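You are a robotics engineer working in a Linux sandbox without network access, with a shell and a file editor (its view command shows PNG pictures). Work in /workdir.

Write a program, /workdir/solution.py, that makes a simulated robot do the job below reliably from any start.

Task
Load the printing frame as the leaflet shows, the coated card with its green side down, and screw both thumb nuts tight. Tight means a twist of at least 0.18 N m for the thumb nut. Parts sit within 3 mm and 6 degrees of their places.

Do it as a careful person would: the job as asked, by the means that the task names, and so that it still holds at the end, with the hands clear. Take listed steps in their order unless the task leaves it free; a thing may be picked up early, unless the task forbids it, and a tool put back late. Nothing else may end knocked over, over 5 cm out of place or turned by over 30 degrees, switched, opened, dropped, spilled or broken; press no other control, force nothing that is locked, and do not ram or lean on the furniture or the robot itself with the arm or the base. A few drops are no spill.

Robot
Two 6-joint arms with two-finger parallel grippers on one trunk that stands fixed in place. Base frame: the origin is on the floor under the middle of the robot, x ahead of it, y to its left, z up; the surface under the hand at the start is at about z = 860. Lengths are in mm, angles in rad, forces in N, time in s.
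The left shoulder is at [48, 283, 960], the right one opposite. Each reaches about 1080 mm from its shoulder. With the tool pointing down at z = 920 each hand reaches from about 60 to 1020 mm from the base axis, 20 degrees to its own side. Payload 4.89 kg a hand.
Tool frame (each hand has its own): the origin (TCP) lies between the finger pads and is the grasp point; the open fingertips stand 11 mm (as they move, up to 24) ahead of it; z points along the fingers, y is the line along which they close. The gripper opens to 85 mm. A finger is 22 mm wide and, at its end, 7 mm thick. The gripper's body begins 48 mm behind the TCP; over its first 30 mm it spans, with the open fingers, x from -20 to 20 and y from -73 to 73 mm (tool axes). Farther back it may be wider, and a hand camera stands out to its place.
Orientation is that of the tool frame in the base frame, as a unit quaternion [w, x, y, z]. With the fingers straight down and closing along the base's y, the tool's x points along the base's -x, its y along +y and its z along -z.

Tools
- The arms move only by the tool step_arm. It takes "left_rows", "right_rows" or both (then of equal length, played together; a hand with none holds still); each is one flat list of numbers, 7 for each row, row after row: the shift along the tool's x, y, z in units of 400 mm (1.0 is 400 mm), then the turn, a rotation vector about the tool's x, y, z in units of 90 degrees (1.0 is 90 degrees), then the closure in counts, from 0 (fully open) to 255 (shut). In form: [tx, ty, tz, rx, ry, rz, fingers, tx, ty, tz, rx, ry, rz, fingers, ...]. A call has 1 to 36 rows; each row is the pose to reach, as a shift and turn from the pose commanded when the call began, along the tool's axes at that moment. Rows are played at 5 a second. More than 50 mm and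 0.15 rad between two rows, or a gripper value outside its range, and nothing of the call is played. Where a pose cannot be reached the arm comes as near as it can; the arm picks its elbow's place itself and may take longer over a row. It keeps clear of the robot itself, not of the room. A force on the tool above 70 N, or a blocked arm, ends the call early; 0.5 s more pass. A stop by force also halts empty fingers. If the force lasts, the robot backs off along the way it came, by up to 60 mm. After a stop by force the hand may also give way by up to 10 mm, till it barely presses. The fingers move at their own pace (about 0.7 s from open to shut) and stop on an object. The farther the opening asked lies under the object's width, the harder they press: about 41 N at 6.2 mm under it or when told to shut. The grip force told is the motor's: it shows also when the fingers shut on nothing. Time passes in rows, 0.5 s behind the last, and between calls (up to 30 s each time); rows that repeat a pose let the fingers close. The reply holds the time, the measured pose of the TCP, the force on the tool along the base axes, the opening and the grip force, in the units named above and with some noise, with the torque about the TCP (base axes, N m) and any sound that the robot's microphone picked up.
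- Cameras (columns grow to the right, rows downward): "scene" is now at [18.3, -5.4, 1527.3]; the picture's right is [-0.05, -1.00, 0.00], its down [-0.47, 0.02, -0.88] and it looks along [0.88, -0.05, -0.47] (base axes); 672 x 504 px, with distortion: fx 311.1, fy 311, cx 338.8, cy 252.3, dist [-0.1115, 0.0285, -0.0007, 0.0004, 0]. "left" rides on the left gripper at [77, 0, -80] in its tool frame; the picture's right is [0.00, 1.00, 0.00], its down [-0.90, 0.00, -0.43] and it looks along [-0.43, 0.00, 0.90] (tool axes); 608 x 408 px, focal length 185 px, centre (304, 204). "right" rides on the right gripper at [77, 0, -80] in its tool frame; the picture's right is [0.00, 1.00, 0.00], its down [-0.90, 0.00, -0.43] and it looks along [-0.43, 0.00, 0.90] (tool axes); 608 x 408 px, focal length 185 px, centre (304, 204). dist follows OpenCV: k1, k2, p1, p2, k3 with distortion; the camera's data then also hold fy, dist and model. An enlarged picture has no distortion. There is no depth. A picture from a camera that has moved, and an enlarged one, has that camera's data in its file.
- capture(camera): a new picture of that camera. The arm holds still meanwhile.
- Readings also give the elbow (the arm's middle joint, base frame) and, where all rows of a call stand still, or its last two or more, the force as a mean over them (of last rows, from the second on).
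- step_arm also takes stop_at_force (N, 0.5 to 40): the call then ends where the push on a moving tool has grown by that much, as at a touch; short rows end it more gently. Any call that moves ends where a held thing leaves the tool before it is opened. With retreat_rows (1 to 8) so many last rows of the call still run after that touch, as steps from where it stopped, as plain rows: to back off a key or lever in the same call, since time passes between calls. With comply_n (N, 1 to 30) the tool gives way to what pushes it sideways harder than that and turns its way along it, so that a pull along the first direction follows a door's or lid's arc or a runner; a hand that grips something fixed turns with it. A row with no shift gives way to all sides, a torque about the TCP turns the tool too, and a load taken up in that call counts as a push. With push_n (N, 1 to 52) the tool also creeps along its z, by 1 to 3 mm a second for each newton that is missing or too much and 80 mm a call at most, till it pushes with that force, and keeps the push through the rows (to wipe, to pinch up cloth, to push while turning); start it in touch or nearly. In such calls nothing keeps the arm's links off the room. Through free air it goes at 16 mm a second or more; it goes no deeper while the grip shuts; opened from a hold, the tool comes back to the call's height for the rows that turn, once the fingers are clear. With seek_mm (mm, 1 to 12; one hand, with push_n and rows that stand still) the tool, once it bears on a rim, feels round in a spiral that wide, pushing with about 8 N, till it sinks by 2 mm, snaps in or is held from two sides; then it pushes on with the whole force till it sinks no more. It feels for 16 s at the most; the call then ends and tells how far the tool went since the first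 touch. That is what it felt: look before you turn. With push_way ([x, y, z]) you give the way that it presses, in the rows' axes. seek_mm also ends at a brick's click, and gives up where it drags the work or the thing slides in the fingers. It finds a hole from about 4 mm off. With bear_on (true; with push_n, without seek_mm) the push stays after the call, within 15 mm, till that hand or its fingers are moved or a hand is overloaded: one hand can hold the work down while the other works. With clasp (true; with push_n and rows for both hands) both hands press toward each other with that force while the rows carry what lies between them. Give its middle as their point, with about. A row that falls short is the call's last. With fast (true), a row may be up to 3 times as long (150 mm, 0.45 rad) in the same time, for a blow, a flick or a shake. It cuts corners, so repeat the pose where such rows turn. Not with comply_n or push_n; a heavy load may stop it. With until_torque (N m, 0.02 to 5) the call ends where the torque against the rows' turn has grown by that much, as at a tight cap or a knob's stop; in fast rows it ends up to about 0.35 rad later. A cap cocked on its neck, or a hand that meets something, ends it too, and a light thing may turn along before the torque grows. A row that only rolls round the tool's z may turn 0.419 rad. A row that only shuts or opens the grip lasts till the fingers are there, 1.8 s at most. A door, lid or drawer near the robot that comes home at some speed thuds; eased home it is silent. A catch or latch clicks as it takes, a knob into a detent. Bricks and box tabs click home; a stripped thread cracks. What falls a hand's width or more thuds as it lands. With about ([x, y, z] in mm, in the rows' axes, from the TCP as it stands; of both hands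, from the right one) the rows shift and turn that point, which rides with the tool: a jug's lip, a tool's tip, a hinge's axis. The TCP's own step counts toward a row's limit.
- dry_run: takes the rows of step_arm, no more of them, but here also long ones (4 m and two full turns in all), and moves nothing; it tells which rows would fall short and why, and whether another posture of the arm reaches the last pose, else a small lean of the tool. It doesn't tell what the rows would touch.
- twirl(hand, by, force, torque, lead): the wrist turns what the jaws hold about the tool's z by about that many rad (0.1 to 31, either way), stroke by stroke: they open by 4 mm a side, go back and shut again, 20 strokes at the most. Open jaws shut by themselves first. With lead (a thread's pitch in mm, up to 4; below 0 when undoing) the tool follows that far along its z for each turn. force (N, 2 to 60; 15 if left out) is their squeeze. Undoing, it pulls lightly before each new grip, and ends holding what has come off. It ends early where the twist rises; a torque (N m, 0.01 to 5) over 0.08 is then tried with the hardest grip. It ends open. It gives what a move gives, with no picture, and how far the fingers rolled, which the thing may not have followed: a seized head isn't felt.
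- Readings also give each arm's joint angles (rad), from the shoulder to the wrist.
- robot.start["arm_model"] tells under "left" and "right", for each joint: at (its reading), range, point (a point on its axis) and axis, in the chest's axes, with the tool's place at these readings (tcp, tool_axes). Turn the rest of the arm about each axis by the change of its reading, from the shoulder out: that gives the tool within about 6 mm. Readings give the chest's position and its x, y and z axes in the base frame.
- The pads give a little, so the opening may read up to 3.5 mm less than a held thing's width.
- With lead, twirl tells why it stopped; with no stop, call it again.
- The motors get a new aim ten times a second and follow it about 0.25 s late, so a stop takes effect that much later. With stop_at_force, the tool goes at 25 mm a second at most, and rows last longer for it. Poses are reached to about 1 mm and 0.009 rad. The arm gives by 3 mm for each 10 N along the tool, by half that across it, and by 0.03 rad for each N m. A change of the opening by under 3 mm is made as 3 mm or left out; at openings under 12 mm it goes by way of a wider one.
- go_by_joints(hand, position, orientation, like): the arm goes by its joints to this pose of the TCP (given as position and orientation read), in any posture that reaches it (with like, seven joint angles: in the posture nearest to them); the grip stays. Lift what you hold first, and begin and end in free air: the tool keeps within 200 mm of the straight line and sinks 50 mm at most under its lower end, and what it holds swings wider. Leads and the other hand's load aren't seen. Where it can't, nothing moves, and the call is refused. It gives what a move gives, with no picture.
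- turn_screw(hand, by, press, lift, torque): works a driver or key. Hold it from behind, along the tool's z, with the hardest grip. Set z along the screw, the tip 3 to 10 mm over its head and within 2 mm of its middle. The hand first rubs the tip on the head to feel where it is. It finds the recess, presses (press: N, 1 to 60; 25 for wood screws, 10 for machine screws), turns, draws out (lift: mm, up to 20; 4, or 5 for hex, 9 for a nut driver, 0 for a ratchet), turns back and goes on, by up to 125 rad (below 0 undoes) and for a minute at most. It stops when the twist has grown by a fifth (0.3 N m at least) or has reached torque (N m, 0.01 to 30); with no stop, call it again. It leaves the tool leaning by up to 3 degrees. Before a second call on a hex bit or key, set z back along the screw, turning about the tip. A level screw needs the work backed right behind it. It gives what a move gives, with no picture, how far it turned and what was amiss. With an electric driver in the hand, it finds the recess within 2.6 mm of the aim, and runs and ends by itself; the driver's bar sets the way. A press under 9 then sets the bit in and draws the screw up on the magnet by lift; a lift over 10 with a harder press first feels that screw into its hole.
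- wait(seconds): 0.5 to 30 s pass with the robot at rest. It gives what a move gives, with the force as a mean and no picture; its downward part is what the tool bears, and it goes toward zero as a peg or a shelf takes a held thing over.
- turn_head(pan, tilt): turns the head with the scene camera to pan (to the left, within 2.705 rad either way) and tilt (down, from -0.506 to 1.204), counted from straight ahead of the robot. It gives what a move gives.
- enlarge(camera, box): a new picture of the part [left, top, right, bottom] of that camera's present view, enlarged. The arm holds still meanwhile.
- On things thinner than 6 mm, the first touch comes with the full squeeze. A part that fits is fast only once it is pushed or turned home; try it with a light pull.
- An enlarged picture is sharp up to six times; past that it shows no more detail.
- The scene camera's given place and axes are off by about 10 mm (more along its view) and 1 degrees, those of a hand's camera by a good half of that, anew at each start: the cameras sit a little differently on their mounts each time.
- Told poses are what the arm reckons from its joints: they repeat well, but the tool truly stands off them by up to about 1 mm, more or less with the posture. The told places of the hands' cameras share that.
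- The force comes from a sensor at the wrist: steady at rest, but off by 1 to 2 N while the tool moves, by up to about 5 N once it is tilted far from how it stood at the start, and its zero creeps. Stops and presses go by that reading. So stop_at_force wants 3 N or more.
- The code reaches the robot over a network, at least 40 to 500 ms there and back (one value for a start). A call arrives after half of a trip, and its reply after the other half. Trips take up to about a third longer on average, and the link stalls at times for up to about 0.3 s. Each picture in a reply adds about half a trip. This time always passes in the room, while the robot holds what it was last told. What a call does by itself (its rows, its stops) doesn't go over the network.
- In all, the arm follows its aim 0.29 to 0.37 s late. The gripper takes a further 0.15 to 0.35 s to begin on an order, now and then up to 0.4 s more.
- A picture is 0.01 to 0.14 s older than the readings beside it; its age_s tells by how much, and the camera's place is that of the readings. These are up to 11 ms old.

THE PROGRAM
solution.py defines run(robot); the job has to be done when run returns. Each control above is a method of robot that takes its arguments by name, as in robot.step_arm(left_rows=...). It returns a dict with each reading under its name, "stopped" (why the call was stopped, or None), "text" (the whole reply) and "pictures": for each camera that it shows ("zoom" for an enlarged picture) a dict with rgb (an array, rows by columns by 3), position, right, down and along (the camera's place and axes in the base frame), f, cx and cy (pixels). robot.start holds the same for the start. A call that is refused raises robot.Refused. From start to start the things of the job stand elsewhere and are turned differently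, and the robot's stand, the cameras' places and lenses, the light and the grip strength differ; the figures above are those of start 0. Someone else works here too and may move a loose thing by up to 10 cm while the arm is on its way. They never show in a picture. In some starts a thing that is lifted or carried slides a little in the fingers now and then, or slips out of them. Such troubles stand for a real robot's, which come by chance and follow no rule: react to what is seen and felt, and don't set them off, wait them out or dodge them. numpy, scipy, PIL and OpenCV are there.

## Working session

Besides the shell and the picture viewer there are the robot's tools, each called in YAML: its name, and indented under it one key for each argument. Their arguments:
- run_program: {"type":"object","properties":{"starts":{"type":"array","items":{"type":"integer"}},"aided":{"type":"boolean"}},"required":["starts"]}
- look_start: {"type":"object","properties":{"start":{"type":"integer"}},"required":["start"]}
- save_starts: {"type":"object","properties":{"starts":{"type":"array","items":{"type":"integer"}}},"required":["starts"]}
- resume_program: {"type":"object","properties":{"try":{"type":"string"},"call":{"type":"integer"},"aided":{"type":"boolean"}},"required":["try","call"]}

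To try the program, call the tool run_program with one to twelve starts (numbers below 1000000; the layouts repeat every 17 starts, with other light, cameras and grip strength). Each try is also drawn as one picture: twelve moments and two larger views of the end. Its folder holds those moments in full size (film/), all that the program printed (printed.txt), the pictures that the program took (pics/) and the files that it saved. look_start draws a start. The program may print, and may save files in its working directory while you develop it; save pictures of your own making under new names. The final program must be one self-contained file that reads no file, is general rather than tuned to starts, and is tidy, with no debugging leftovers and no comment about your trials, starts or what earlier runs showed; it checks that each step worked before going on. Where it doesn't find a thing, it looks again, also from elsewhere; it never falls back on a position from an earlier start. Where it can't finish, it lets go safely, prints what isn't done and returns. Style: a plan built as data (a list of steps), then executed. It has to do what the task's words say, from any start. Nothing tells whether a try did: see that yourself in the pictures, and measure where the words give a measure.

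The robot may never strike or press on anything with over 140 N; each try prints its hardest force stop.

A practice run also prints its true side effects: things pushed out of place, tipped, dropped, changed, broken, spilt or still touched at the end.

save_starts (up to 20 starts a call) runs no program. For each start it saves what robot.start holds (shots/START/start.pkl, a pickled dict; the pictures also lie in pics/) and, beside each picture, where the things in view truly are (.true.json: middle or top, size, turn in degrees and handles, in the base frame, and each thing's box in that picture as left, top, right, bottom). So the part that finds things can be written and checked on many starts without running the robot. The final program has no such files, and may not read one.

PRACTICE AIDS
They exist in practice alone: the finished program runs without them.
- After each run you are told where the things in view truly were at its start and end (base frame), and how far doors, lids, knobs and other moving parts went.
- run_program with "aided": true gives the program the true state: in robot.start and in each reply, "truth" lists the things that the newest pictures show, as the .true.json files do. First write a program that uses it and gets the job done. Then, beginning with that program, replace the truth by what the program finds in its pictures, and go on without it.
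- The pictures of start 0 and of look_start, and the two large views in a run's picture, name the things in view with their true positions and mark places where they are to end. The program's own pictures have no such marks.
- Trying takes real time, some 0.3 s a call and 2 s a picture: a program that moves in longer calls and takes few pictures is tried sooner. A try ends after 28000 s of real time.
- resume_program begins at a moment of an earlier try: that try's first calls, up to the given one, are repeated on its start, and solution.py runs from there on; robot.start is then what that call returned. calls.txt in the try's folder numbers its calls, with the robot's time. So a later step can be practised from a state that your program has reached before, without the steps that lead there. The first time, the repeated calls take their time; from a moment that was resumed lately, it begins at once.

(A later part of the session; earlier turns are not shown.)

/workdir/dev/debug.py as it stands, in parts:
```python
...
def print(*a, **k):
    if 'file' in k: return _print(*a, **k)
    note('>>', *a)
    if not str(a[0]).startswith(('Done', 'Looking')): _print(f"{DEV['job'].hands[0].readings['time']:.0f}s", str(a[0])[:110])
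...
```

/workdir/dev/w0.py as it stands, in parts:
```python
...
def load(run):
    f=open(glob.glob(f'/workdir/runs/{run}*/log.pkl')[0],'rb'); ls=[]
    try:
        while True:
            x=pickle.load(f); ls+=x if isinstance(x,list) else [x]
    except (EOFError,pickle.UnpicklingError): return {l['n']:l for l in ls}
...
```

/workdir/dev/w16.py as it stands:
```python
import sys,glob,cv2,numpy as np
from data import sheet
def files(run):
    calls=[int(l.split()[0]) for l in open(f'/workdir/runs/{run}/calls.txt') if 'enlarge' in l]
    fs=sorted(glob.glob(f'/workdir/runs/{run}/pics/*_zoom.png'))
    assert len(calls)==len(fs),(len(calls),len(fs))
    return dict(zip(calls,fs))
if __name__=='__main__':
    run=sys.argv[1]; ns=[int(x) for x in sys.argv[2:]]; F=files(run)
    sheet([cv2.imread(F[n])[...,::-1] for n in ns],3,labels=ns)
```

View /workdir/pics/m.png

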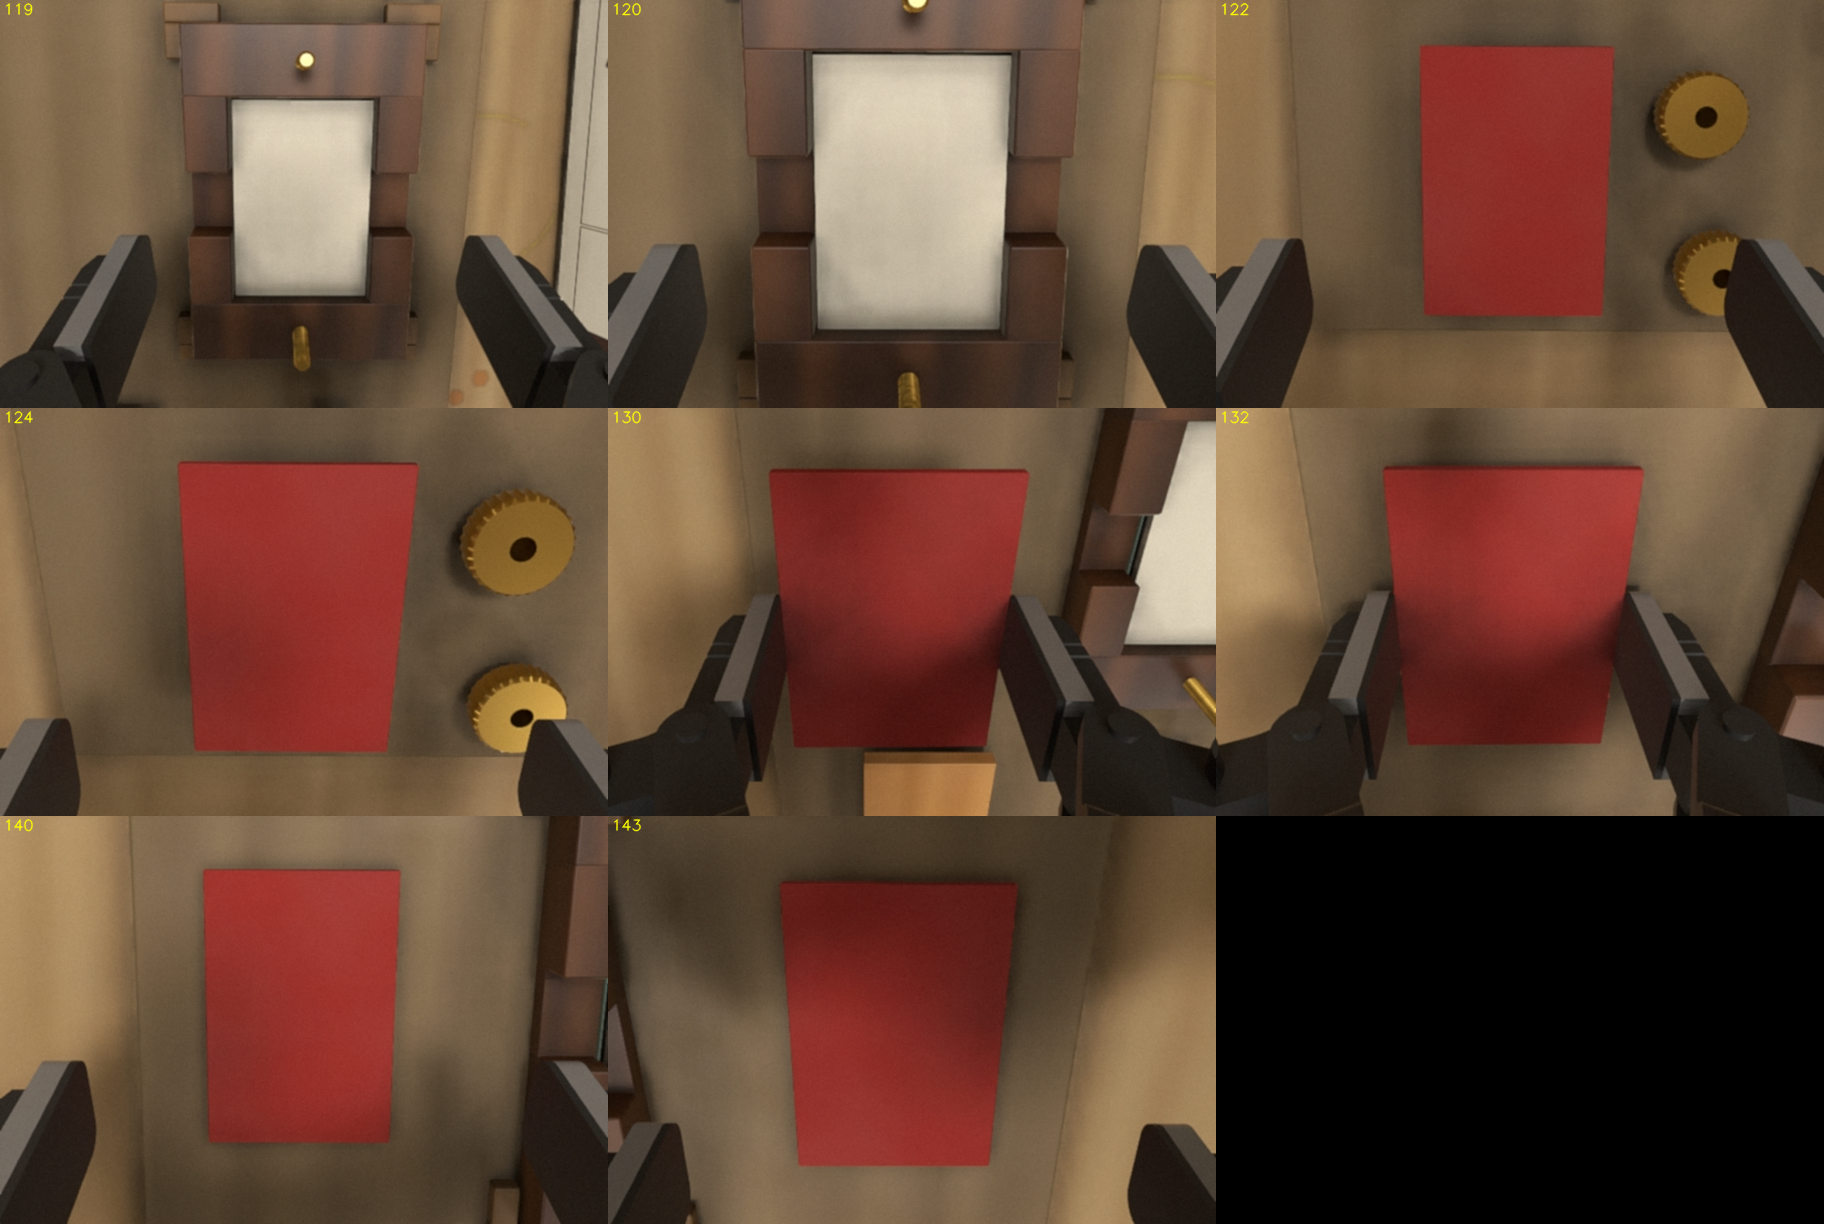

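```bash
cd /workdir/dev; cat p1_base.py p2_arm.py p3_kit.py
```

```text
"""Load the printing frame and screw its two thumb nuts tight.

Lengths are in mm and angles in degrees unless a name says otherwise.  A pose is a 4 x 4 matrix.
A flat part has x across it, y along it and z out of its upper face; a nut has z out of its head.
"""
from collections import namedtuple
from dataclasses import dataclass
from functools import cache, cached_property
from itertools import chain, cycle, product

import cv2
import numpy as np
from scipy import ndimage
from scipy.optimize import least_squares
from scipy.spatial.transform import Rotation
from scipy.special import expit

X, Y, Z = np.eye(3)


class Trouble(Exception):
    """A step did not work out."""


# ---------------------------------------------------------------- geometry

def unit(v):
    return np.asarray(v, float) / np.linalg.norm(v, axis=-1, keepdims=True)


def pose(position=(0, 0, 0), axes=np.eye(3)):
    result = np.eye(4)
    result[:3, :3], result[:3, 3] = axes, position
    return result


def shift(x=0.0, y=0.0, z=0.0):
    return pose((x, y, z))


def spin(rotation_vector):
    return pose(axes=cv2.Rodrigues(np.array(rotation_vector, float))[0])


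def turn(axis, degrees):
    return spin(np.asarray(axis) * np.radians(degrees))


def inverse(a):
    return pose(-a[:3, :3].T @ a[:3, 3], a[:3, :3].T)


def apply(a, points):
    return np.asarray(points, float) @ a[:3, :3].T + a[:3, 3]


def rotation_vector(a):
    return Rotation.from_matrix(a[:3, :3]).as_rotvec()


def nudged(a, change):
    """The pose a, shifted by change[:3] and turned by change[3:] (rad) in its own axes."""
    return a @ pose(change[:3]) @ spin(change[3:])


def gap(a, b):
    """Distance and angle between two poses."""
    between = inverse(a) @ b
    return np.linalg.norm(between[:3, 3]), np.degrees(np.linalg.norm(rotation_vector(between)))


def angle(u, v):
    return np.degrees(np.arccos(np.clip(unit(u) @ unit(v), -1, 1)))


def yaw_of(a):
    return np.degrees(np.arctan2(-a[0, 1], a[1, 1]))


def levelled(a):
    return pose(a[:3, 3]) @ turn(Z, yaw_of(a))


def upright(position, axis):
    """The pose at a position whose z is swung the shortest way onto an axis."""
    side = np.cross(Z, axis)
    swing = turn(unit(side) if np.linalg.norm(side) > 1e-9 else X, angle(Z, axis))
    return pose(position) @ swing


def pointing_down(yaw, lean=0.0):
    """Tool axes.  A positive lean swings the fingers toward the camera's side, raising the camera."""
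    return turn(Z, yaw) @ turn(Y, 180 + lean)


OVER, HALF_TURN = turn(Y, 180), turn(Z, 180)


# ---------------------------------------------------------------- arms

UPPER_ARM, FOREARM, WRIST_LINK, HAND_LENGTH, ARM_OFFSET = 425.0, 392.2, 99.7, 242.1, 133.3
FULL_OPENING, PAD_HALF = 85.3, 11.0
SQUEEZE, FIRM_SQUEEZE, GRIP_ROOM = 3.5, 7.0, 10.0
ARM_GIVE = 0.15  # mm for each newton across the tool


def fingertip_lead(opening):
    """How far the fingertips stand ahead of the tool's origin."""
    return np.sqrt(57.5 ** 2 - (opening / 2 - 5.5) ** 2) - 33.0


def closing_advance(width):
    """How far the fingertips move ahead while they close on a thing."""
    return fingertip_lead(width) - fingertip_lead(width + GRIP_ROOM)


def swing_and_roll(tool):
    """Split tool axes into a swing away from straight down and a yaw about the vertical."""
    swing = upright((0, 0, 0), -tool[:3, 2])
    return rotation_vector(swing), yaw_of(inverse(swing) @ tool)


def poses_between(start, end, extra_roll, step, step_angle):
    (swing0, roll0), (swing1, roll1) = swing_and_roll(start), swing_and_roll(end)
    roll = (roll1 - roll0 + 180) % 360 - 180 + extra_roll
    sweep = np.degrees(np.linalg.norm(swing1 - swing0))
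    travel = end[:3, 3] - start[:3, 3]
    sweep = np.hypot(sweep, roll) + 0.4 * min(sweep, abs(roll))
    count = int(np.ceil(max(np.linalg.norm(travel) / step, sweep / step_angle, 1)))
    return [pose(start[:3, 3] + travel * t) @ spin(swing0 + (swing1 - swing0) * t)
            @ pointing_down(roll0 + roll * t) for t in np.arange(1, count + 1) / count]


class Arm:
    """One arm with its gripper: reach, paths and readings."""

    def __init__(self, robot, name, readings):
        self.robot, self.name, self.readings = robot, name, readings
        self.side = 1 if name == "left" else -1
        self.shoulder = np.add(robot.start["arm_model"][name]["point"][0], readings["chest position"])
        self.opening = FULL_OPENING

    @property
    def tool(self):
        w, x, y, z = self.readings[f"{self.name}_orientation"]
        return pose(self.readings[f"{self.name}_position"], Rotation.from_quat([x, y, z, w]).as_matrix())

    @property
    def width(self):
        return self.readings[f"{self.name}_width"]

    @property
    def force(self):
        return np.array(self.readings[f"{self.name}_wrist_force"])

    @property
    def moment(self):
        return np.array(self.readings[f"{self.name}_moment"])

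    def holds(self, width):
        return abs(self.width - width) < 1.9 and self.readings[f"{self.name}_grasp_force"] > 3

    def heading(self, point):
        """The direction from the shoulder to a point."""
        dx, dy = (np.asarray(point) - self.shoulder)[:2]
        return np.degrees(np.arctan2(dy, dx))

    def posture(self, tool):
        """Reach to spare (mm), the wrist's bend and its roll at a tool pose."""
        wrist = tool[:3, 3] - HAND_LENGTH * tool[:3, 2] - self.shoulder
        radius = max(np.hypot(wrist[0], wrist[1]), ARM_OFFSET)
        pan = np.arctan2(wrist[1], wrist[0]) + self.side * np.arcsin(ARM_OFFSET / radius)
        inward = self.side * np.array([np.sin(pan), -np.cos(pan), 0.0])
        link = self.side * unit(np.cross(inward, tool[:3, 2]))
        stretch = np.linalg.norm(wrist - WRIST_LINK * link - ARM_OFFSET * inward)
        roll = np.degrees(np.arctan2(link @ tool[:3, 1], -link @ tool[:3, 0]))
        return min(UPPER_ARM + FOREARM - stretch, stretch - 200), angle(inward, tool[:3, 2]), roll

    def reaches(self, *tools, spare=10.0):
        return all(reach > spare and 20 < bend < 155 and abs(roll) < 163
                   for reach, bend, roll in map(self.posture, tools))

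    def within_reach(self, tool):
        """The tool pose, drawn back toward the shoulder as far as the arm needs."""
        back = -unit((tool[:3, 3] - self.shoulder) * (1, 1, 0))
        poses = (pose(retreat * back) @ tool for retreat in range(0, 500, 5))
        return next((p for p in poses if self.reaches(p, spare=5)), tool)

    def path(self, start, end, step, step_angle):
        """Poses along a straight line, rolling whichever way the wrist allows."""
        for extra_roll in (0, -360, 360):
            poses = poses_between(start, end, extra_roll, step, step_angle)
            reach, bend, roll = np.array([self.posture(p) for p in [start] + poses]).T
            if reach[1:].min() > 1 and bend.min() > 10 and np.abs(roll[1:]).max() < 171 \
                    and np.abs(np.diff(roll)).max() < 45:
                return poses
        raise Trouble(f"the {self.name} arm has no way to {end[:3, 3].round()}")

    def play(self, rows, **options):
        """Play (pose, opening) rows.  Returns why the arm stopped early, or None."""
        origin = self.tool
        while rows:
            numbers = []
            for tool, opening in rows[:36]:
                change = inverse(origin) @ tool
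                swing = rotation_vector(change)
                if numbers and np.linalg.norm(swing) > 2.8:
                    break
                closure = np.clip(255 * (1 - opening / FULL_OPENING), 0, 255)
                numbers += [*(change[:3, 3] / 400), *(swing / (np.pi / 2)), closure]
            origin, self.opening = rows[len(numbers) // 7 - 1]
            rows = rows[len(numbers) // 7:]
            reply = self.robot.step_arm(**{f"{self.name}_rows": [float(n) for n in numbers]}, **options)
            self.readings.update(reply)
            if reply["stopped"]:
                return reply["stopped"]
        return None

    def move(self, *targets, step=40.0, step_angle=8.0, opening=None, **options):
        """Go through the targets in straight lines.  Returns why the arm stopped early, or None."""
        poses = [self.tool]
        for target in targets:
            poses += self.path(poses[-1], target, step, step_angle)
        opening = self.opening if opening is None else opening
        return self.play([(p, opening) for p in poses[1:] + poses[-1:]], **options)

    def go(self, *targets, within=3.0, **options):
        """Move through free air and make sure of arriving."""
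        stopped = self.move(*targets, **options)
        for _ in range(3):
            distance, degrees = gap(self.tool, targets[-1])
            if stopped or distance > 12 or (distance < within and degrees < 1.0):
                break
            stopped = self.move(targets[-1])
        if stopped or gap(self.tool, targets[-1])[0] > 3 + within:
            raise Trouble(f"the {self.name} hand did not arrive: {stopped}")

    def feel(self, target, force=4.0, step=2.0):
        """Creep toward a target.  Returns whether something was touched on the way."""
        return self.move(target, step=step, step_angle=2.0, stop_at_force=force) is not None

    def fingers(self, opening):
        self.play([(self.tool, opening)])


# ---------------------------------------------------------------- shapes

def box(xs, ys, zs):
    """A box as (pose of its middle, half sizes)."""
    return pose(np.mean([xs, ys, zs], axis=1)), np.ptp([xs, ys, zs], axis=1) / 2


def carried(by, boxes):
    return [(by @ middle, half) for middle, half in boxes]


def corners(boxes):
    return np.vstack([apply(middle, np.array(list(product((-1, 1), repeat=3))) * half) for middle, half in boxes])


def crossings(origins, directions, boxes, margin=0.0):
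    """Where rays enter and leave each box (boxes x rays); they miss it where enter > leave."""
    middles, halves = np.array([m for m, _ in boxes]), np.array([h for _, h in boxes])[:, None] + margin
    start = (np.atleast_2d(origins) - middles[:, None, :3, 3]) @ middles[:, :3, :3]
    along = np.atleast_2d(directions) @ middles[:, :3, :3] + 1e-9
    low, high = (-halves - start) / along, (halves - start) / along
    return np.minimum(low, high).max(axis=2), np.maximum(low, high).min(axis=2)


def height_under(points, boxes, margin=0.0):
    """The top of whatever stands at the points' places on the bench."""
    enter, leave = crossings(np.asarray(points) * (1, 1, 0), Z, boxes, np.array([margin, margin, 0]))
    return np.where(enter < leave, leave, 0).max(axis=0)


def hand_boxes(opening):
    """The pads, knuckles, links and palm of a gripper, in its tool frame."""
    lead, half = fingertip_lead(opening), opening / 2
    boxes = [box((-20, 20), (-73, 73), (-78, -48))]
    for side in (-1, 1):
        boxes += [box((-PAD_HALF, PAD_HALF), (side * half, side * (half + 7)), (lead - 38, lead)),
                  box((-8, 8), (side * (half + 5), side * (half + 15)), (lead - 48, lead - 14)),
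                  box((-17, 17), (side * (half - 6), side * (half + 28)), (-50, lead - 37))]
    return boxes


WRIST_BOXES = [box((-42, 42), (-45, 45), (-190, -78)), box((40, 95), (-25, 25), (-110, -70)),
               box((-60, 60), (-60, 60), (-300, -190))]


@cache
def hand_points(width):
    """Points on the edges of a hand that holds this width, and of the same hand just before it closes."""
    opened = carried(shift(z=closing_advance(width)), hand_boxes(width + GRIP_ROOM))
    edges = np.array([np.roll(point, k) for point in product(np.linspace(-1, 1, 21), (-1, 1), (-1, 1))
                      for k in range(3)])
    return np.vstack([apply(middle, edges * half) for middle, half in hand_boxes(width) + opened + WRIST_BOXES])


def outline_edges(outline, z, up=1, spacing=1.5):
    """Points on a closed, level edge: rows of position, direction and the two faces' normals."""
    rows = []
    for a, b in zip(outline, np.roll(outline, -1, axis=0)):
        along = unit(np.append(np.subtract(b, a), 0))
        count = max(int(np.linalg.norm(np.subtract(b, a)) / spacing), 1)
        rows += [(np.append(a + np.subtract(b, a) * t, z), along, up * Z, np.cross(along, Z))
                 for t in (np.arange(count) + 0.5) / count]
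    return np.array(rows)


def rectangle(half_x, half_y):
    return np.array([(half_x, -half_y), (half_x, half_y), (-half_x, half_y), (-half_x, -half_y)])


def grid(half_x, half_y):
    return np.array(list(product(*(np.linspace(-half, half, int(half / 3) + 2) for half in (half_x, half_y)), [0])))


def honeycomb(radius, spacing=1.4):
    """Evenly spread points within a radius, from the middle out."""
    points = (spacing * np.array([i + j / 2, j * np.sqrt(0.75)]) for i, j in product(range(-9, 10), repeat=2))
    return sorted((point for point in points if np.linalg.norm(point) <= radius), key=np.linalg.norm)


def circle(radius, y=0.0, count=16):
    turns = np.arange(count) * 2 * np.pi / count
    return np.column_stack([np.cos(turns), np.sin(turns)]) * radius / np.cos(np.pi / count) + (0, y)


# ---------------------------------------------------------------- the kit

STUD_PLACES, STUD_RADIUS, STUD_HEIGHT = (-56.0, 56.0), 3.0, 21.0
PITCH, FREE_THREAD = 1.0, 6.0  # a nut set on its stud is this far over the bar
FRAME_HEIGHT, BOARD_THICKNESS, RAIL_HEIGHT = 18.0, 8.0, 10.0
FRAME_HALF, POCKET_HALF, NOTCH_HALF, NOTCH_DEPTH = (46.0, 70.0), (29.2, 43.2), 13.5, 12.0
BOARD = box((-165, 75), (-320, 300), (-FRAME_HEIGHT - BOARD_THICKNESS, -FRAME_HEIGHT))
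BENCH = box((-600, 400), (-900, 900), (-60, -FRAME_HEIGHT - BOARD_THICKNESS))

# How far the pads reach down a plate's edge; upright, they need more of it than their leaning corners do.
BITE, UPRIGHT_BITE = 4.5, 3.3

# tool: the tool's pose on the part; spare: how much higher the fingers may stay and still hold it.
Grip = namedtuple("Grip", "cost tool spare")


@dataclass(eq=False)
class Part:
    """A thing of the kit.  Its seat is the height of its middle over the frame's top."""
    name: str
    size: tuple
    colours: tuple
    seat: float = 0.0
    wrong_side: str = None
    holes: tuple = ()
    glossy: bool = False
    plain: bool = False  # its face has one colour right up to the edge
    squeeze: float = SQUEEZE
    rail: tuple = ((-17.5, 17.5), (19, 25))
    pose: np.ndarray = None
    home: np.ndarray = None
    solid_depth = 30.0
    aim_error = 2.5  # how far from its aim the part is tried if it does not go in

    @property
    def body(self):
        return [(np.eye(4), np.array(self.size) / 2)]

    @property
    def face_height(self):
        return self.size[2] / 2

    @property
    def faces(self):
        return [(self.colours, np.eye(4))] + ([((self.wrong_side,), OVER)] if self.wrong_side else [])

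    @property
    def underside(self):
        return grid(self.size[0] / 2, self.size[1] / 2) - self.size[2] / 2 * Z

    @property
    def rails(self):
        """The two rails that the part lies on at first, about a point on the board."""
        return [box(self.rail[0], np.multiply(self.rail[1], end), (0, RAIL_HEIGHT)) for end in (-1, 1)]

    @property
    def entry(self):
        """How far over its seat the part meets the pocket or the studs that guide it."""
        return (STUD_HEIGHT if self.holes else 0) - self.seat + self.face_height

    @cached_property
    def grips(self):
        """Grips across the part's width, from either face."""
        grips = []
        offsets = {sign * offset for sign in (-1, 1) for offset in (0, 1, 2, 3, 4, 6, 12, 20, 30)}
        for (_, side), yaw, lean, offset in product(self.faces, (-90, 90), range(-24, 31, 6), offsets):
            bite = BITE + 0.1 * abs(lean)
            tips = shift(0, offset, self.face_height - bite + PAD_HALF * np.sin(np.radians(abs(lean))))
            tool = side @ tips @ pointing_down(yaw, lean) @ shift(z=-fingertip_lead(self.size[0]))
            spare = bite - max(0.4 * self.size[2] + 0.5 + 0.03 * abs(lean), 0 if lean else UPRIGHT_BITE)
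            grips.append(Grip(0.1 * max(lean, -2 * lean) + 0.1 * abs(offset), tool, spare))
        return sorted(grips, key=lambda grip: grip.cost)

    @cached_property
    def edges(self):
        outlines = [rectangle(self.size[0] / 2, self.size[1] / 2)] + [circle(4.0, y)[::-1] for y in self.holes]
        return np.vstack([outline_edges(outlines[0], -self.face_height, -1)]
                         + [outline_edges(outline, self.face_height) for outline in outlines])


class Frame(Part):
    """The printing frame; its origin is the middle of its top."""
    face_height, solid_depth = 0.0, 16.0

    @property
    def body(self):
        (outer_x, outer_y), (inner_x, inner_y) = FRAME_HALF, POCKET_HALF
        boxes = [box((-outer_x, outer_x), (-outer_y, outer_y), (-FRAME_HEIGHT, -NOTCH_DEPTH - 2))]
        for side, y in zip((-1, 1), STUD_PLACES):
            boxes += [box((-outer_x, outer_x), (side * inner_y, side * outer_y), (-FRAME_HEIGHT, 0)),
                      box((side * inner_x, side * outer_x), (-inner_y, inner_y), (-FRAME_HEIGHT, -NOTCH_DEPTH)),
                      box((-STUD_RADIUS, STUD_RADIUS), (y - STUD_RADIUS, y + STUD_RADIUS), (0, STUD_HEIGHT))]
            boxes += [box((side * inner_x, side * outer_x), (end * NOTCH_HALF, end * inner_y), (-FRAME_HEIGHT, 0))
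                      for end in (-1, 1)]
        return boxes

    @cached_property
    def edges(self):
        (outer_x, outer_y), (inner_x, inner_y) = FRAME_HALF, POCKET_HALF
        right = [(inner_x, inner_y), (inner_x, NOTCH_HALF), (outer_x, NOTCH_HALF), (outer_x, outer_y)]
        half = np.vstack([right, np.multiply(right, (-1, 1))[::-1]])
        return np.vstack([outline_edges(half, 0), outline_edges(-half, 0)]
                         + [outline_edges(circle(2.0, y), STUD_HEIGHT) for y in STUD_PLACES])


class Nut(Part):
    """A thumb nut; its origin is the middle of its head."""
    face_height, aim_error = 0.0, 4.5
    HEAD_HALF, HUB_END = 4.75, -10.25
    RINGS = np.array([(12.2, HEAD_HALF), (12.75, 3.7), (12.75, -3.7), (12.2, -HEAD_HALF), (7.0, HUB_END)])

    @property
    def body(self):
        return [box((-12, 12), (-12, 12), (-self.HEAD_HALF, self.HEAD_HALF)), box((-6, 6), (-6, 6), (self.HUB_END, 0))]

    @property
    def entry(self):
        return STUD_HEIGHT - self.seat - self.HUB_END

    @cached_property
    def grips(self):
        """Grips across the head, from all round."""
        grips = []
        for yaw, lean, offset in product(range(0, 360, 15), range(-180, 180, 10), (0, -4, 4, -7, 7)):
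            tool = pointing_down(yaw, lean) @ shift(offset, 0, 5.5 - fingertip_lead(self.size[0]))
            grips.append(Grip(0.05 * abs(lean - 20) + 0.3 * abs(offset), tool, 3.0))
        return sorted(grips, key=lambda grip: grip.cost)

    def extent(self, axis, directions):
        """How far the nut reaches from its origin in each direction."""
        along = np.asarray(directions) @ axis
        across = np.sqrt(np.maximum(1 - along ** 2, 1e-4))
        return np.max(np.multiply.outer(across, self.RINGS[:, 0]) + np.multiply.outer(along, self.RINGS[:, 1]), axis=-1)
```

```bash
cd /workdir/dev; cat p4_vision.py; cat w18.py; cat w17.py; cat build.sh
```

```text
# ---------------------------------------------------------------- vision

# Colours as logarithms of red / green, green / blue and brightness against the bench: mean and spread.
COLOURS = {
    "wood": ((0.005, 0.025, 0.10), (0.03, 0.05, 0.40)),
    "teal": ((-0.37, -0.16, 0.23), (0.05, 0.05, 0.35)),
    "black": ((-0.14, -0.26, -1.10), (0.06, 0.08, 0.40)),
    "white": ((-0.17, -0.21, 0.40), (0.04, 0.05, 0.40)),
    "green": ((-0.27, 0.64, 0.37), (0.06, 0.15, 0.40)),
    "cream": ((-0.14, -0.17, 0.50), (0.035, 0.045, 0.35)),
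    "red": ((0.86, -0.16, -0.80), (0.20, 0.10, 0.40)),
    "orange": ((0.16, 0.21, 0.10), (0.04, 0.07, 0.35)),
    "steel": ((-0.13, -0.19, 0.12), (0.04, 0.06, 0.50)),
    "mahogany": ((0.09, -0.10, -0.55), (0.08, 0.07, 0.40)),
}


def tones(rgb):
    red, green, blue = np.moveaxis(np.log(rgb + 4.0), -1, 0)
    return np.stack([red - green, green - blue, green], axis=-1)


def camera_pose(picture):
    return pose(picture["position"], np.transpose([picture["right"], picture["down"], picture["along"]]))


class View:
    """A picture, where it was taken from, and the boxes that hide a part of it."""

    def __init__(self, picture, camera, bench_tone=0.0, screens=()):
        self.rgb = cv2.GaussianBlur(picture["rgb"].astype(np.float32), (0, 0), 1.0)
        self.focal, self.centre = picture["f"], np.array([picture["cx"], picture["cy"]]) - 0.5
        self.camera, self.bench_tone, self.screens = camera, bench_tone, list(screens)

    @property
    def eye(self):
        return self.camera[:3, 3]

    def project(self, points):
        local = apply(inverse(self.camera), points)
        return local[..., :2] / np.maximum(local[..., 2:], 1e-3) * self.focal + self.centre

    def rays(self, pixels):
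        """Directions in the camera's own axes."""
        return np.concatenate([(pixels - self.centre) / self.focal, np.ones_like(pixels[..., :1])], axis=-1)

    def sample(self, pixels):
        return cv2.remap(self.rgb, pixels.astype(np.float32), None, cv2.INTER_LINEAR, borderMode=cv2.BORDER_REPLICATE)

    def blocked(self, points, boxes, margin):
        """Which points have one of the boxes in front of them."""
        if not len(boxes):
            return np.zeros(len(points), bool)
        enter, leave = crossings(self.eye, points - self.eye, boxes, margin)
        return ((enter < leave) & (enter < 1) & (leave > 0)).any(axis=0)

    def shows(self, points, others=()):
        """Which points lie in the picture with nothing in front of them."""
        pixels = self.project(points)
        inside = ((pixels > 3) & (pixels < np.array(self.rgb.shape[1::-1]) - 4)).all(axis=1)
        return inside & ~self.blocked(points, self.screens, 0.5) & ~self.blocked(points, others, -0.3)

    def likeness(self, rgb, colours):
        """From 0 to 1, how much more like one of these colours than like bare wood each pixel is."""
        tone = tones(rgb) - self.bench_tone
        if "brass" in colours:
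            glare = (rgb[..., 1] > 235) & (rgb[..., 2] < 0.85 * rgb[..., 1])
            return np.maximum(expit((tone[..., 1] - tone[..., 0] - 0.23) * 30) * (tone[..., 0] > -0.16), glare)

        def distance(colour):
            return np.sum(((tone - COLOURS[colour][0]) / COLOURS[colour][1]) ** 2, axis=-1)
        return expit((np.minimum(distance("wood"), 14) - np.min([distance(c) for c in colours], axis=0)) / 2)

    def plan_view(self, plane, half_x, half_y, cell):
        """The picture laid flat on a plane: its grid of points, their colours and which are seen."""
        xs, ys = (np.arange(-(half // cell), half // cell + 1) * cell for half in (half_x, half_y))
        points = apply(plane, np.stack([*np.meshgrid(xs, ys, indexing="ij"), np.zeros((len(xs), len(ys)))], axis=-1))
        return points, self.sample(self.project(points)), self.shows(points.reshape(-1, 3)).reshape(points.shape[:2])


def spot(view, part, colours, around, reach, swing=90):
    """Places near a pose where the part's colours fill its outline and end there: (score, pose), best first."""
    cell = 1.0 if max(reach) < 40 else 2.0
    radius = np.hypot(*part.size[:2]) / 2 + 6
    points, rgb, seen = view.plan_view(around @ shift(z=part.face_height), reach[0] + radius, reach[1] + radius, cell)
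    like = ((view.likeness(rgb, colours) - 0.5) * seen).astype(np.float32)
    border = int(radius // cell)
    x, y = np.meshgrid(*[np.arange(-border, border + 1) * cell] * 2, indexing="ij")
    yaws = np.arange(-swing, swing + 1, 5 if swing > 20 else 2.5)
    scores = []
    for cos, sin in zip(np.cos(np.radians(yaws)), np.sin(np.radians(yaws))):
        beyond = np.maximum(abs(x * cos + y * sin) - part.size[0] / 2, abs(y * cos - x * sin) - part.size[1] / 2)
        inside, fringe = (beyond < 0) & (beyond > -part.solid_depth), (beyond > 0) & (beyond < 6)
        kernel = (inside / inside.sum() - 0.7 * fringe / fringe.sum()).astype(np.float32)
        scores.append(cv2.filter2D(like, -1, kernel)[border:-border, border:-border] + 0.15)
    best, which = np.max(scores, axis=0), np.argmax(scores, axis=0)
    peaks = np.argwhere((best == ndimage.maximum_filter(best, int(30 / cell))) & (best > 0.4))
    found = [(best[i, j], pose(points[i + border, j + border], around[:3, :3]) @ turn(Z, yaws[which[i, j]])
              @ shift(z=-part.face_height)) for i, j in peaks]
    return sorted(found, key=lambda item: -item[0])


def edge_marks(view, part, at, reach, others=()):
    """Look for the part's edges within a reach of where they should be.

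    Returns the model points that found an edge, the normals (camera axes) of the planes through the
    camera and those edges, and the support: the share of the visible points that found one close by,
    where the edges along and across the part count alike.
    """
    to_eye = apply(inverse(at), view.eye) - part.edges[:, 0]
    facing = np.sum(part.edges[:, 2:] * to_eye[:, None], axis=2) > 0
    wanted = facing.any(axis=1) & view.shows(apply(at, part.edges[:, 0]), others)
    points, along, _, flank = part.edges[wanted].transpose(1, 0, 2)
    if len(points) < 20:
        return points[:0], points[:0], 0.0
    scale = view.focal / np.linalg.norm(to_eye[wanted], axis=1)
    pixels, inland = (view.project(apply(at, points - depth * flank)) for depth in (0, reach + 2))
    tangent = unit(view.project(apply(at, points + along)) - pixels)
    normal = tangent[:, ::-1] * (1, -1)
    normal *= np.where(np.sum(normal * (inland - pixels), axis=1, keepdims=True) > 0, -1, 1)
    width = max(reach * scale.mean(), 1.0)
    offsets = np.arange(-np.ceil(2 * width) - 2, np.ceil(2 * width) + 2.1, 0.5)
    lines = pixels[:, None] + offsets[:, None] * normal[:, None]
    profile = np.mean([view.sample(lines + slide * tangent[:, None]) for slide in (-2, -1, 0, 1, 2)], axis=0)
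    steps = profile[:, 2:] - profile[:, :-2]
    if part.glossy:
        redness, blueness, _ = view.bench_tone + COLOURS["white"][0]
        sheen = unit(np.exp([redness, 0, -blueness]))
        steps = 2.5 * (steps - 0.85 * (steps @ sheen)[..., None] * sheen)
    slope = np.linalg.norm(steps, axis=2)
    before, here, after = slope[:, :-2], slope[:, 1:-1], slope[:, 2:]
    contrast = here / (profile[:, 2:-2].mean(axis=2) + 30)
    merit = ((here >= before) & (here > after) & (contrast > 0.015)) * contrast / (contrast + 0.08)
    if part.plain:
        strangeness = np.log((np.roll(profile, 3, axis=1)[:, 2:-2] + 30) / (view.sample(inland[:, None]) + 30))
        merit *= np.where(facing[wanted, :1], 1 / (1 + 25 * np.mean(strangeness ** 2, axis=2)), 1)
    choice = np.argmax(merit * np.exp(-(offsets[2:-2] / width) ** 2 / 2), axis=1)
    before, here, after, merit, contrast = (values[np.arange(len(points)), choice]
                                            for values in (before, here, after, merit, contrast))
    offset = offsets[2:-2][choice] + 0.25 * (before - after) / np.minimum(before - 2 * here + after, -1e-6)
    hit = merit > 0
    edge = (pixels + offset[:, None] * normal)[hit]
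    planes = unit(np.cross(view.rays(edge), view.rays(edge + tangent[hit])))
    close = hit & (contrast > 0.03) & (abs(offset) < np.maximum(0.4 * scale, 1.0))
    lengthwise = abs(along[:, 1]) > 0.7
    return points[hit], planes, np.mean([close[group].mean() for group in (lengthwise, ~lengthwise) if group.any()])


def misfit(points, planes, at, camera):
    return np.sum(apply(inverse(camera) @ at, points) * planes, axis=1)


WIDE_REACHES = (6.0, 4.0, 3.0, 2.0, 1.2, 0.7, 0.4)


def fit_edges(views, part, guess, slack, others=(), reaches=WIDE_REACHES[2:]):
    """Settle a part's edges onto those in the views.  slack: how far (mm, rad) the guess may be out."""
    change = np.zeros(6)
    for reach in reaches:
        marks = [(*edge_marks(view, part, nudged(guess, change), reach, others)[:2], view) for view in views]

        def residuals(trial):
            at = nudged(guess, trial)
            return np.concatenate([softened(misfit(points, planes, at, view.camera), reach / 2) / 0.7
                                   for points, planes, view in marks] + [trial / slack])
        change = least_squares(residuals, change, method="lm", x_scale=slack, max_nfev=60).x
    at = nudged(guess, change)
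    return at, min(edge_marks(view, part, at, reaches[-1], others)[2] for view in views)


def softened(errors, scale):
    """Errors whose squares grow only slowly beyond a scale, so that stray marks count for little."""
    return np.sign(errors) * scale * np.sqrt(np.log1p((errors / scale) ** 2))


def locate(view, part, guess, reach, others=(), held=False):
    """The pose of a flat part within a reach of a guess, by its colour and then by its edges, and their support."""
    under = OVER if apply(inverse(guess), view.eye)[2] < 0 else np.eye(4)
    guess = guess @ under
    plane = guess if held else levelled(guess)
    found = [(score, at, side) for (colours, side), height in product(part.faces, (0, -0.6 * reach, 0.6 * reach))
             for score, at in spot(view, part, colours, plane @ shift(z=height), (reach, reach), 10 + reach / 2)]
    if not found and not held:
        raise Trouble(f"the {part.name} is not where it was")
    _, start, side = max(found, key=lambda item: item[0], default=(0, guess, under))
    starts = [start, guess] if held or gap(start, guess)[0] < 10 else [start]
    slack = (3, 3, 3, 0.05, 0.004 if held or part.holes else 0.05, 0.05)
    fits = [fit_edges([view], part, at, slack, others) for at in starts]
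    for tilt in ((0, 0, 0), (0.2, 0, 0), (-0.2, 0, 0), (0, 0.25, 0), (0, -0.25, 0))[:3 if held else 5]:
        if max(support for _, support in fits) < 0.85:
            slack = (10, 10, 20, 0.2, 0.004 if held else 0.2 * part.size[0] / part.size[1], 0.1)
            fits.append(fit_edges([view], part, start @ spin(tilt), slack, others, WIDE_REACHES))
    at, support = max(fits, key=lambda fit: fit[1] - min(0.01 * angle(fit[0][:3, 2], plane[:3, 2]), 0.05))
    return at @ (under if held else side), support


def locate_frame(view, frame, guess, reach, others):
    """The level pose of the frame within a reach of a guess, and its support.  A rough guess is tried to all sides."""
    rough, slack, fits = reach > 8, (reach, reach, reach, 0.004, 0.004, reach / 200), []
    for aside in [(0, 0), *circle(6.0, count=4)][:5 if rough else 1]:
        fits.append(fit_edges([view], frame, levelled(guess) @ shift(*aside), slack, others, WIDE_REACHES[not rough:]))
        if fits[-1][1] > 0.8:
            break
    at, support = max(fits, key=lambda fit: fit[1])
    return levelled(at), support


def mount_correction(views, sightings, part):
    """How the camera truly sits on its mount, from one still part that it saw from several sides."""
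    marks = [edge_marks(view, part, at, 0.4)[:2] for view, at in zip(views, sightings)]

    def residuals(trial):
        correction, at = nudged(np.eye(4), trial[:6]), nudged(sightings[0], trial[6:])
        errors = [softened(misfit(*mark, at, view.camera @ correction), 1.0) for mark, view in zip(marks, views)]
        return np.concatenate(errors + [trial[:6] / (5, 5, 10, 0.01, 0.01, 0.01), at[:2, 2] / 0.005])
    result = least_squares(residuals, np.zeros(12), x_scale="jac")
    return nudged(np.eye(4), result.x[:6]), nudged(sightings[0], result.x[6:]), np.sqrt(np.mean(result.fun[:-8] ** 2))


def nut_marks(view, point, others=(), brass_things=()):
    """The brass blob at a point: the eye, normals of the planes that graze it, and the ray to its hole if seen."""
    pixel, scale = view.project(point), view.focal / np.linalg.norm(point - view.eye)
    rows, columns = np.indices(view.rgb.shape[:2])
    distance = np.hypot(columns - pixel[0], rows - pixel[1]) / scale
    brush = cv2.getStructuringElement(cv2.MORPH_ELLIPSE, (int(scale) * 2 + 1,) * 2)
    brass = ((view.likeness(view.rgb, ("brass",)) > 0.5) & (distance < 45)).astype(np.uint8)
    labels, count = ndimage.label(cv2.morphologyEx(cv2.morphologyEx(brass, cv2.MORPH_CLOSE, brush),
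                                                   cv2.MORPH_OPEN, brush))
    central = np.bincount(labels[distance < 14], minlength=count + 2)[1:]
    if central.max() < 100 * scale ** 2:
        raise Trouble("a nut is not where it was")
    blob = ndimage.binary_fill_holes(labels == 1 + central.argmax())
    if blob.sum() > 1500 * scale ** 2:
        raise Trouble("a yellow patch is too large for a nut")
    pixels = np.argwhere(blob)[:, ::-1]
    outward = unit(circle(1.0, count=32))
    rim = pixels[np.argmax(pixels @ outward.T, axis=0)] + 0.3 * outward
    beside = unit(view.rays(rim + 2 * outward)) @ view.camera[:3, :3].T * view.focal / scale
    true_rim = view.shows(view.eye + 0.93 * beside, others) & ~view.blocked(view.eye + 2 * beside, brass_things, 1.5)
    if true_rim.sum() < 12:
        raise Trouble("a nut is too much hidden")
    grazing = unit(np.cross(view.rays(rim + outward[:, ::-1] * (-1, 1)), view.rays(rim)))
    planes = grazing[true_rim] @ view.camera[:3, :3].T

    green = view.rgb[..., 1]
    surround = cv2.morphologyEx(green, cv2.MORPH_CLOSE, np.ones((int(7.5 * scale),) * 2, np.uint8))
    labels, count = ndimage.label(cv2.morphologyEx((green < 0.7 * surround).astype(np.uint8), cv2.MORPH_OPEN, brush))
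    for label in np.setdiff1d(labels[blob], np.append(labels[~blob], 0)):
        dark = labels == label
        near = cv2.dilate(dark.astype(np.uint8), brush)
        border = cv2.dilate(near, brush) > near
        pixels = np.argwhere(dark)[:, ::-1]
        narrow, wide = 4 * np.sqrt(np.linalg.eigvalsh(np.cov(pixels.T))) / scale
        if 5.2 < wide < 7.8 and narrow > 2 and np.percentile(green[border], 10) > 1.3 * np.median(green[dark]):
            return view.eye, planes, unit(view.camera[:3, :3] @ view.rays(pixels.mean(axis=0)))
    return view.eye, planes, None


def fit_nut(sightings, nut, guess, slack):
    """Settle a nut into its outlines.  Returns its pose and the remaining error (mm)."""
    def residuals(trial):
        at = nudged(guess, np.append(trial, 0))
        middle, axis, errors = at[:3, 3], at[:3, 2], []
        for eye, planes, hole in sightings:
            errors.append(planes @ (middle - eye) + nut.extent(axis, planes))
            if hole is not None:
                mouth = middle + axis * (nut.HEAD_HALF if hole @ axis < 0 else nut.HUB_END)
                errors += [np.cross(hole, mouth - eye)] * 6
        return np.append(softened(np.concatenate(errors), 0.5), trial / slack[:5])
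    result = least_squares(residuals, np.zeros(5), method="lm", x_scale=(1, 1, 1, 0.1, 0.1), max_nfev=150)
    return nudged(guess, np.append(result.x, 0)), np.sqrt(np.mean(result.fun[:-5] ** 2))


def guess_nut(sightings, nut, near):
    """Try a nut in all attitudes.  Returns the best pose, its error and the error of the best other attitude."""
    axes = [axis for axis in product((-1, 0, 1), repeat=3) if np.abs(axis).sum() in (1, 3)]
    fits = [fit_nut(sightings, nut, upright(near, axis), (30, 30, 30, 9, 9)) for axis in axes]
    best, error = min(fits, key=lambda fit: fit[1])
    return best, error, min((other for at, other in fits if angle(at[:3, 2], best[:3, 2]) > 15), default=np.inf)
import sys,cv2,json,numpy as np,glob,os
from w16 import files,sheet
ims=[];labels=[]
for d in sorted(glob.glob(f'/workdir/runs/{sys.argv[1]}_start*')):
    run=os.path.basename(d); F=files(run); ns=sorted(F)
    def share(n,test):
        im=cv2.imread(F[n])[100:300,200:400].astype(float); b,g,r=np.moveaxis(im,-1,0); return test(r,g,b).mean()
    red=lambda r,g,b:(r>2.2*g)&(r>60)&(abs(g-b)<25)
    green=lambda r,g,b:(g>0.93*r)&(g>1.6*b)
    k=next(i for i,n in enumerate(ns) if n>100 and share(n,red)>0.5)
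    g=next(i for i,n in enumerate(ns) if n>60 and share(n,green)>0.4)
    for n in (ns[g-1],ns[k-1],ns[-1]): ims.append(cv2.imread(F[n])[...,::-1]); labels.append(run[-3:]+':'+str(n))
ims=[cv2.resize(i,(304,204),interpolation=cv2.INTER_AREA) for i in ims]
sheet(ims,6,labels=labels,maxw=1824)
import sys,cv2
from w16 import files,sheet
ims=[];labels=[]
for a in sys.argv[1:]:
    run,ns=a.split(':'); F=files(run)
    for n in ns.split(','): ims.append(cv2.imread(F[int(n)])[...,::-1]); labels.append(run[-3:]+':'+n)
sheet(ims,4,labels=labels,maxw=1800)
#!/bin/bash
# build.sh [final | dev [extra.py ...]]
cd /workdir/dev
cat p1_base.py p2_arm.py p3_kit.py p4_vision.py p5_plan.py p6_job.py > ../solution.py
if [ "$1" != final ]; then shift; cat debug.py "$@" >> ../solution.py; fi
python -m py_compile ../solution.py && wc -l ../solution.py
```

```bash
cd /workdir/dev; ls ../runs/034_start217/pics | head -12; cat $(ls ../runs/034_start217/pics/*_zoom.json | head -1); echo; python - <<'E'
import json,numpy as np
from w16 import files
F=files('034_start217')
for n in sorted(F):
    if n>145: break
    j=json.load(open(F[n].replace('.png','.json')))
    print(n,F[n].split('/')[-1],np.round(j['position'],0),round(j['f']))
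E
ls /workdir/shots | head -50; cat data.py | head -60
```

```text
000_left.json
000_left.png
000_right.json
000_right.png
000_scene.json
000_scene.png
004_zoom.json
004_zoom.png
007_zoom.json
007_zoom.png
010_zoom.json
010_zoom.png
{"position": [664.1, 169.2, 1116.7], "right": [-0.0029, 1.0, -0.0014], "down": [0.7588, 0.0031, 0.6513], "along": [0.6513, 0.0009, -0.7588], "f": 184.7, "cx": 304.0, "cy": 204.0, "age_s": 0.024}
3 004_zoom.png [ 664.  169. 1117.] 185
5 007_zoom.png [ 780.  177. 1042.] 502
7 010_zoom.png [676. 230. 985.] 458
9 013_zoom.png [ 780.  284. 1042.] 504
11 016_zoom.png [ 726.  230. 1042.] 633
13 018_zoom.png [ 665.  170. 1118.] 185
14 019_zoom.png [ 665.  170. 1118.] 691
15 021_zoom.png [ 665.  170. 1118.] 1208
16 022_zoom.png [ 665.  170. 1118.] 898
17 023_zoom.png [ 665.  170. 1118.] 897
18 025_zoom.png [ 665.  170. 1118.] 661
19 026_zoom.png [ 665.  170. 1118.] 775
20 028_zoom.png [ 665.  170. 1118.] 685
21 029_zoom.png [ 665.  170. 1118.] 866
24 034_zoom.png [ 665. -172. 1116.] 185
26 037_zoom.png [ 780. -109. 1042.] 497
28 040_zoom.png [ 676. -163.  986.] 460
30 043_zoom.png [ 779. -217. 1043.] 496
32 046_zoom.png [ 727. -163. 1043.] 633
34 048_zoom.png [ 664. -171. 1118.] 185
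35 049_zoom.png [ 664. -171. 1118.] 718
36 051_zoom.png [ 664. -171. 1118.] 866
37 052_zoom.png [ 664. -171. 1118.] 866
38 053_zoom.png [ 664. -171. 1118.] 992
39 055_zoom.png [ 664. -171. 1118.] 1277
40 056_zoom.png [ 664. -171. 1118.] 1277
43 060_zoom.png [ 884.  174. 1044.] 575
45 063_zoom.png [ 884.  181. 1042.] 604
51 070_zoom.png [ 875.  -65. 1042.] 433
52 071_zoom.png [ 875.  -65. 1042.] 401
54 074_zoom.png [ 876.  -64. 1011.] 432
55 075_zoom.png [ 876.  -64. 1011.] 315
63 084_zoom.png [ 869.  -71. 1041.] 405
64 086_zoom.png [ 869.  -71. 1041.] 580
66 088_zoom.png [ 779.   56. 1048.] 584
68 091_zoom.png [ 779.   65. 1040.] 601
74 098_zoom.png [ 874.  -64. 1043.] 433
75 099_zoom.png [ 874.  -64. 1043.] 401
77 101_zoom.png [ 876.  -61. 1010.] 426
78 102_zoom.png [ 876.  -61. 1010.] 307
85 110_zoom.png [ 867.  -69. 1044.] 410
86 111_zoom.png [ 867.  -69. 1044.] 575
88 114_zoom.png [ 779.  172. 1048.] 579
91 118_zoom.png [ 780.  211. 1049.] 598
98 127_zoom.png [ 623. -178.  922.] 567
108 138_zoom.png [ 874.    9. 1048.] 421
109 139_zoom.png [ 874.    9. 1048.] 398
111 141_zoom.png [ 874.    9. 1017.] 426
112 142_zoom.png [ 874.    9. 1017.] 316
119 150_zoom.png [ 873.   30. 1046.] 419
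120 151_zoom.png [ 873.   30. 1046.] 588
122 153_zoom.png [ 778. -237. 1048.] 575
124 157_zoom.png [ 779. -211. 1023.] 613
130 164_zoom.png [ 759.   52. 1023.] 476
132 166_zoom.png [758.  53. 972.] 477
140 174_zoom.png [ 758.   30. 1041.] 594
143 178_zoom.png [ 757. -101. 1013.] 610
0
1
10
11
12
13
14
15
16
2
3
4
5
6
7
8
9
import pickle,glob,cv2,numpy as np
def logs(pattern='runs/01[45]_start*/log.pkl'):
    out={}
    for f in sorted(glob.glob('/workdir/'+pattern)):
        out[int(f.split('start')[1].split('/')[0])]=pickle.load(open(f,'rb'))
    return out
def pic(l):
    p=dict(l['pic']); p['rgb']=cv2.imdecode(p['rgb'],1); return p
def sheet(ims,cols,out='/workdir/pics/m.png',labels=None,maxw=1900):
    h=max(i.shape[0] for i in ims); w=max(i.shape[1] for i in ims); rows=-(-len(ims)//cols)
    M=np.zeros((rows*h,cols*w,3),np.uint8)
    for k,i in enumerate(ims):
        i=np.ascontiguousarray(i if i.ndim==3 else np.dstack([i]*3)).astype(np.uint8)
        if labels: cv2.putText(i,str(labels[k]),(3,14),0,.5,(255,255,0),1,16)
        M[k//cols*h:k//cols*h+i.shape[0],k%cols*w:k%cols*w+i.shape[1]]=i
    if M.shape[1]>maxw: M=cv2.resize(M,(maxw,int(M.shape[0]*maxw/M.shape[1])),interpolation=cv2.INTER_AREA)
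    cv2.imwrite(out,M[...,::-1])
```

save_starts:
  starts: [217]

```text
shots/217: start.pkl, pics/000_scene.true.json, pics/000_right.true.json, pics/000_left.true.json
```

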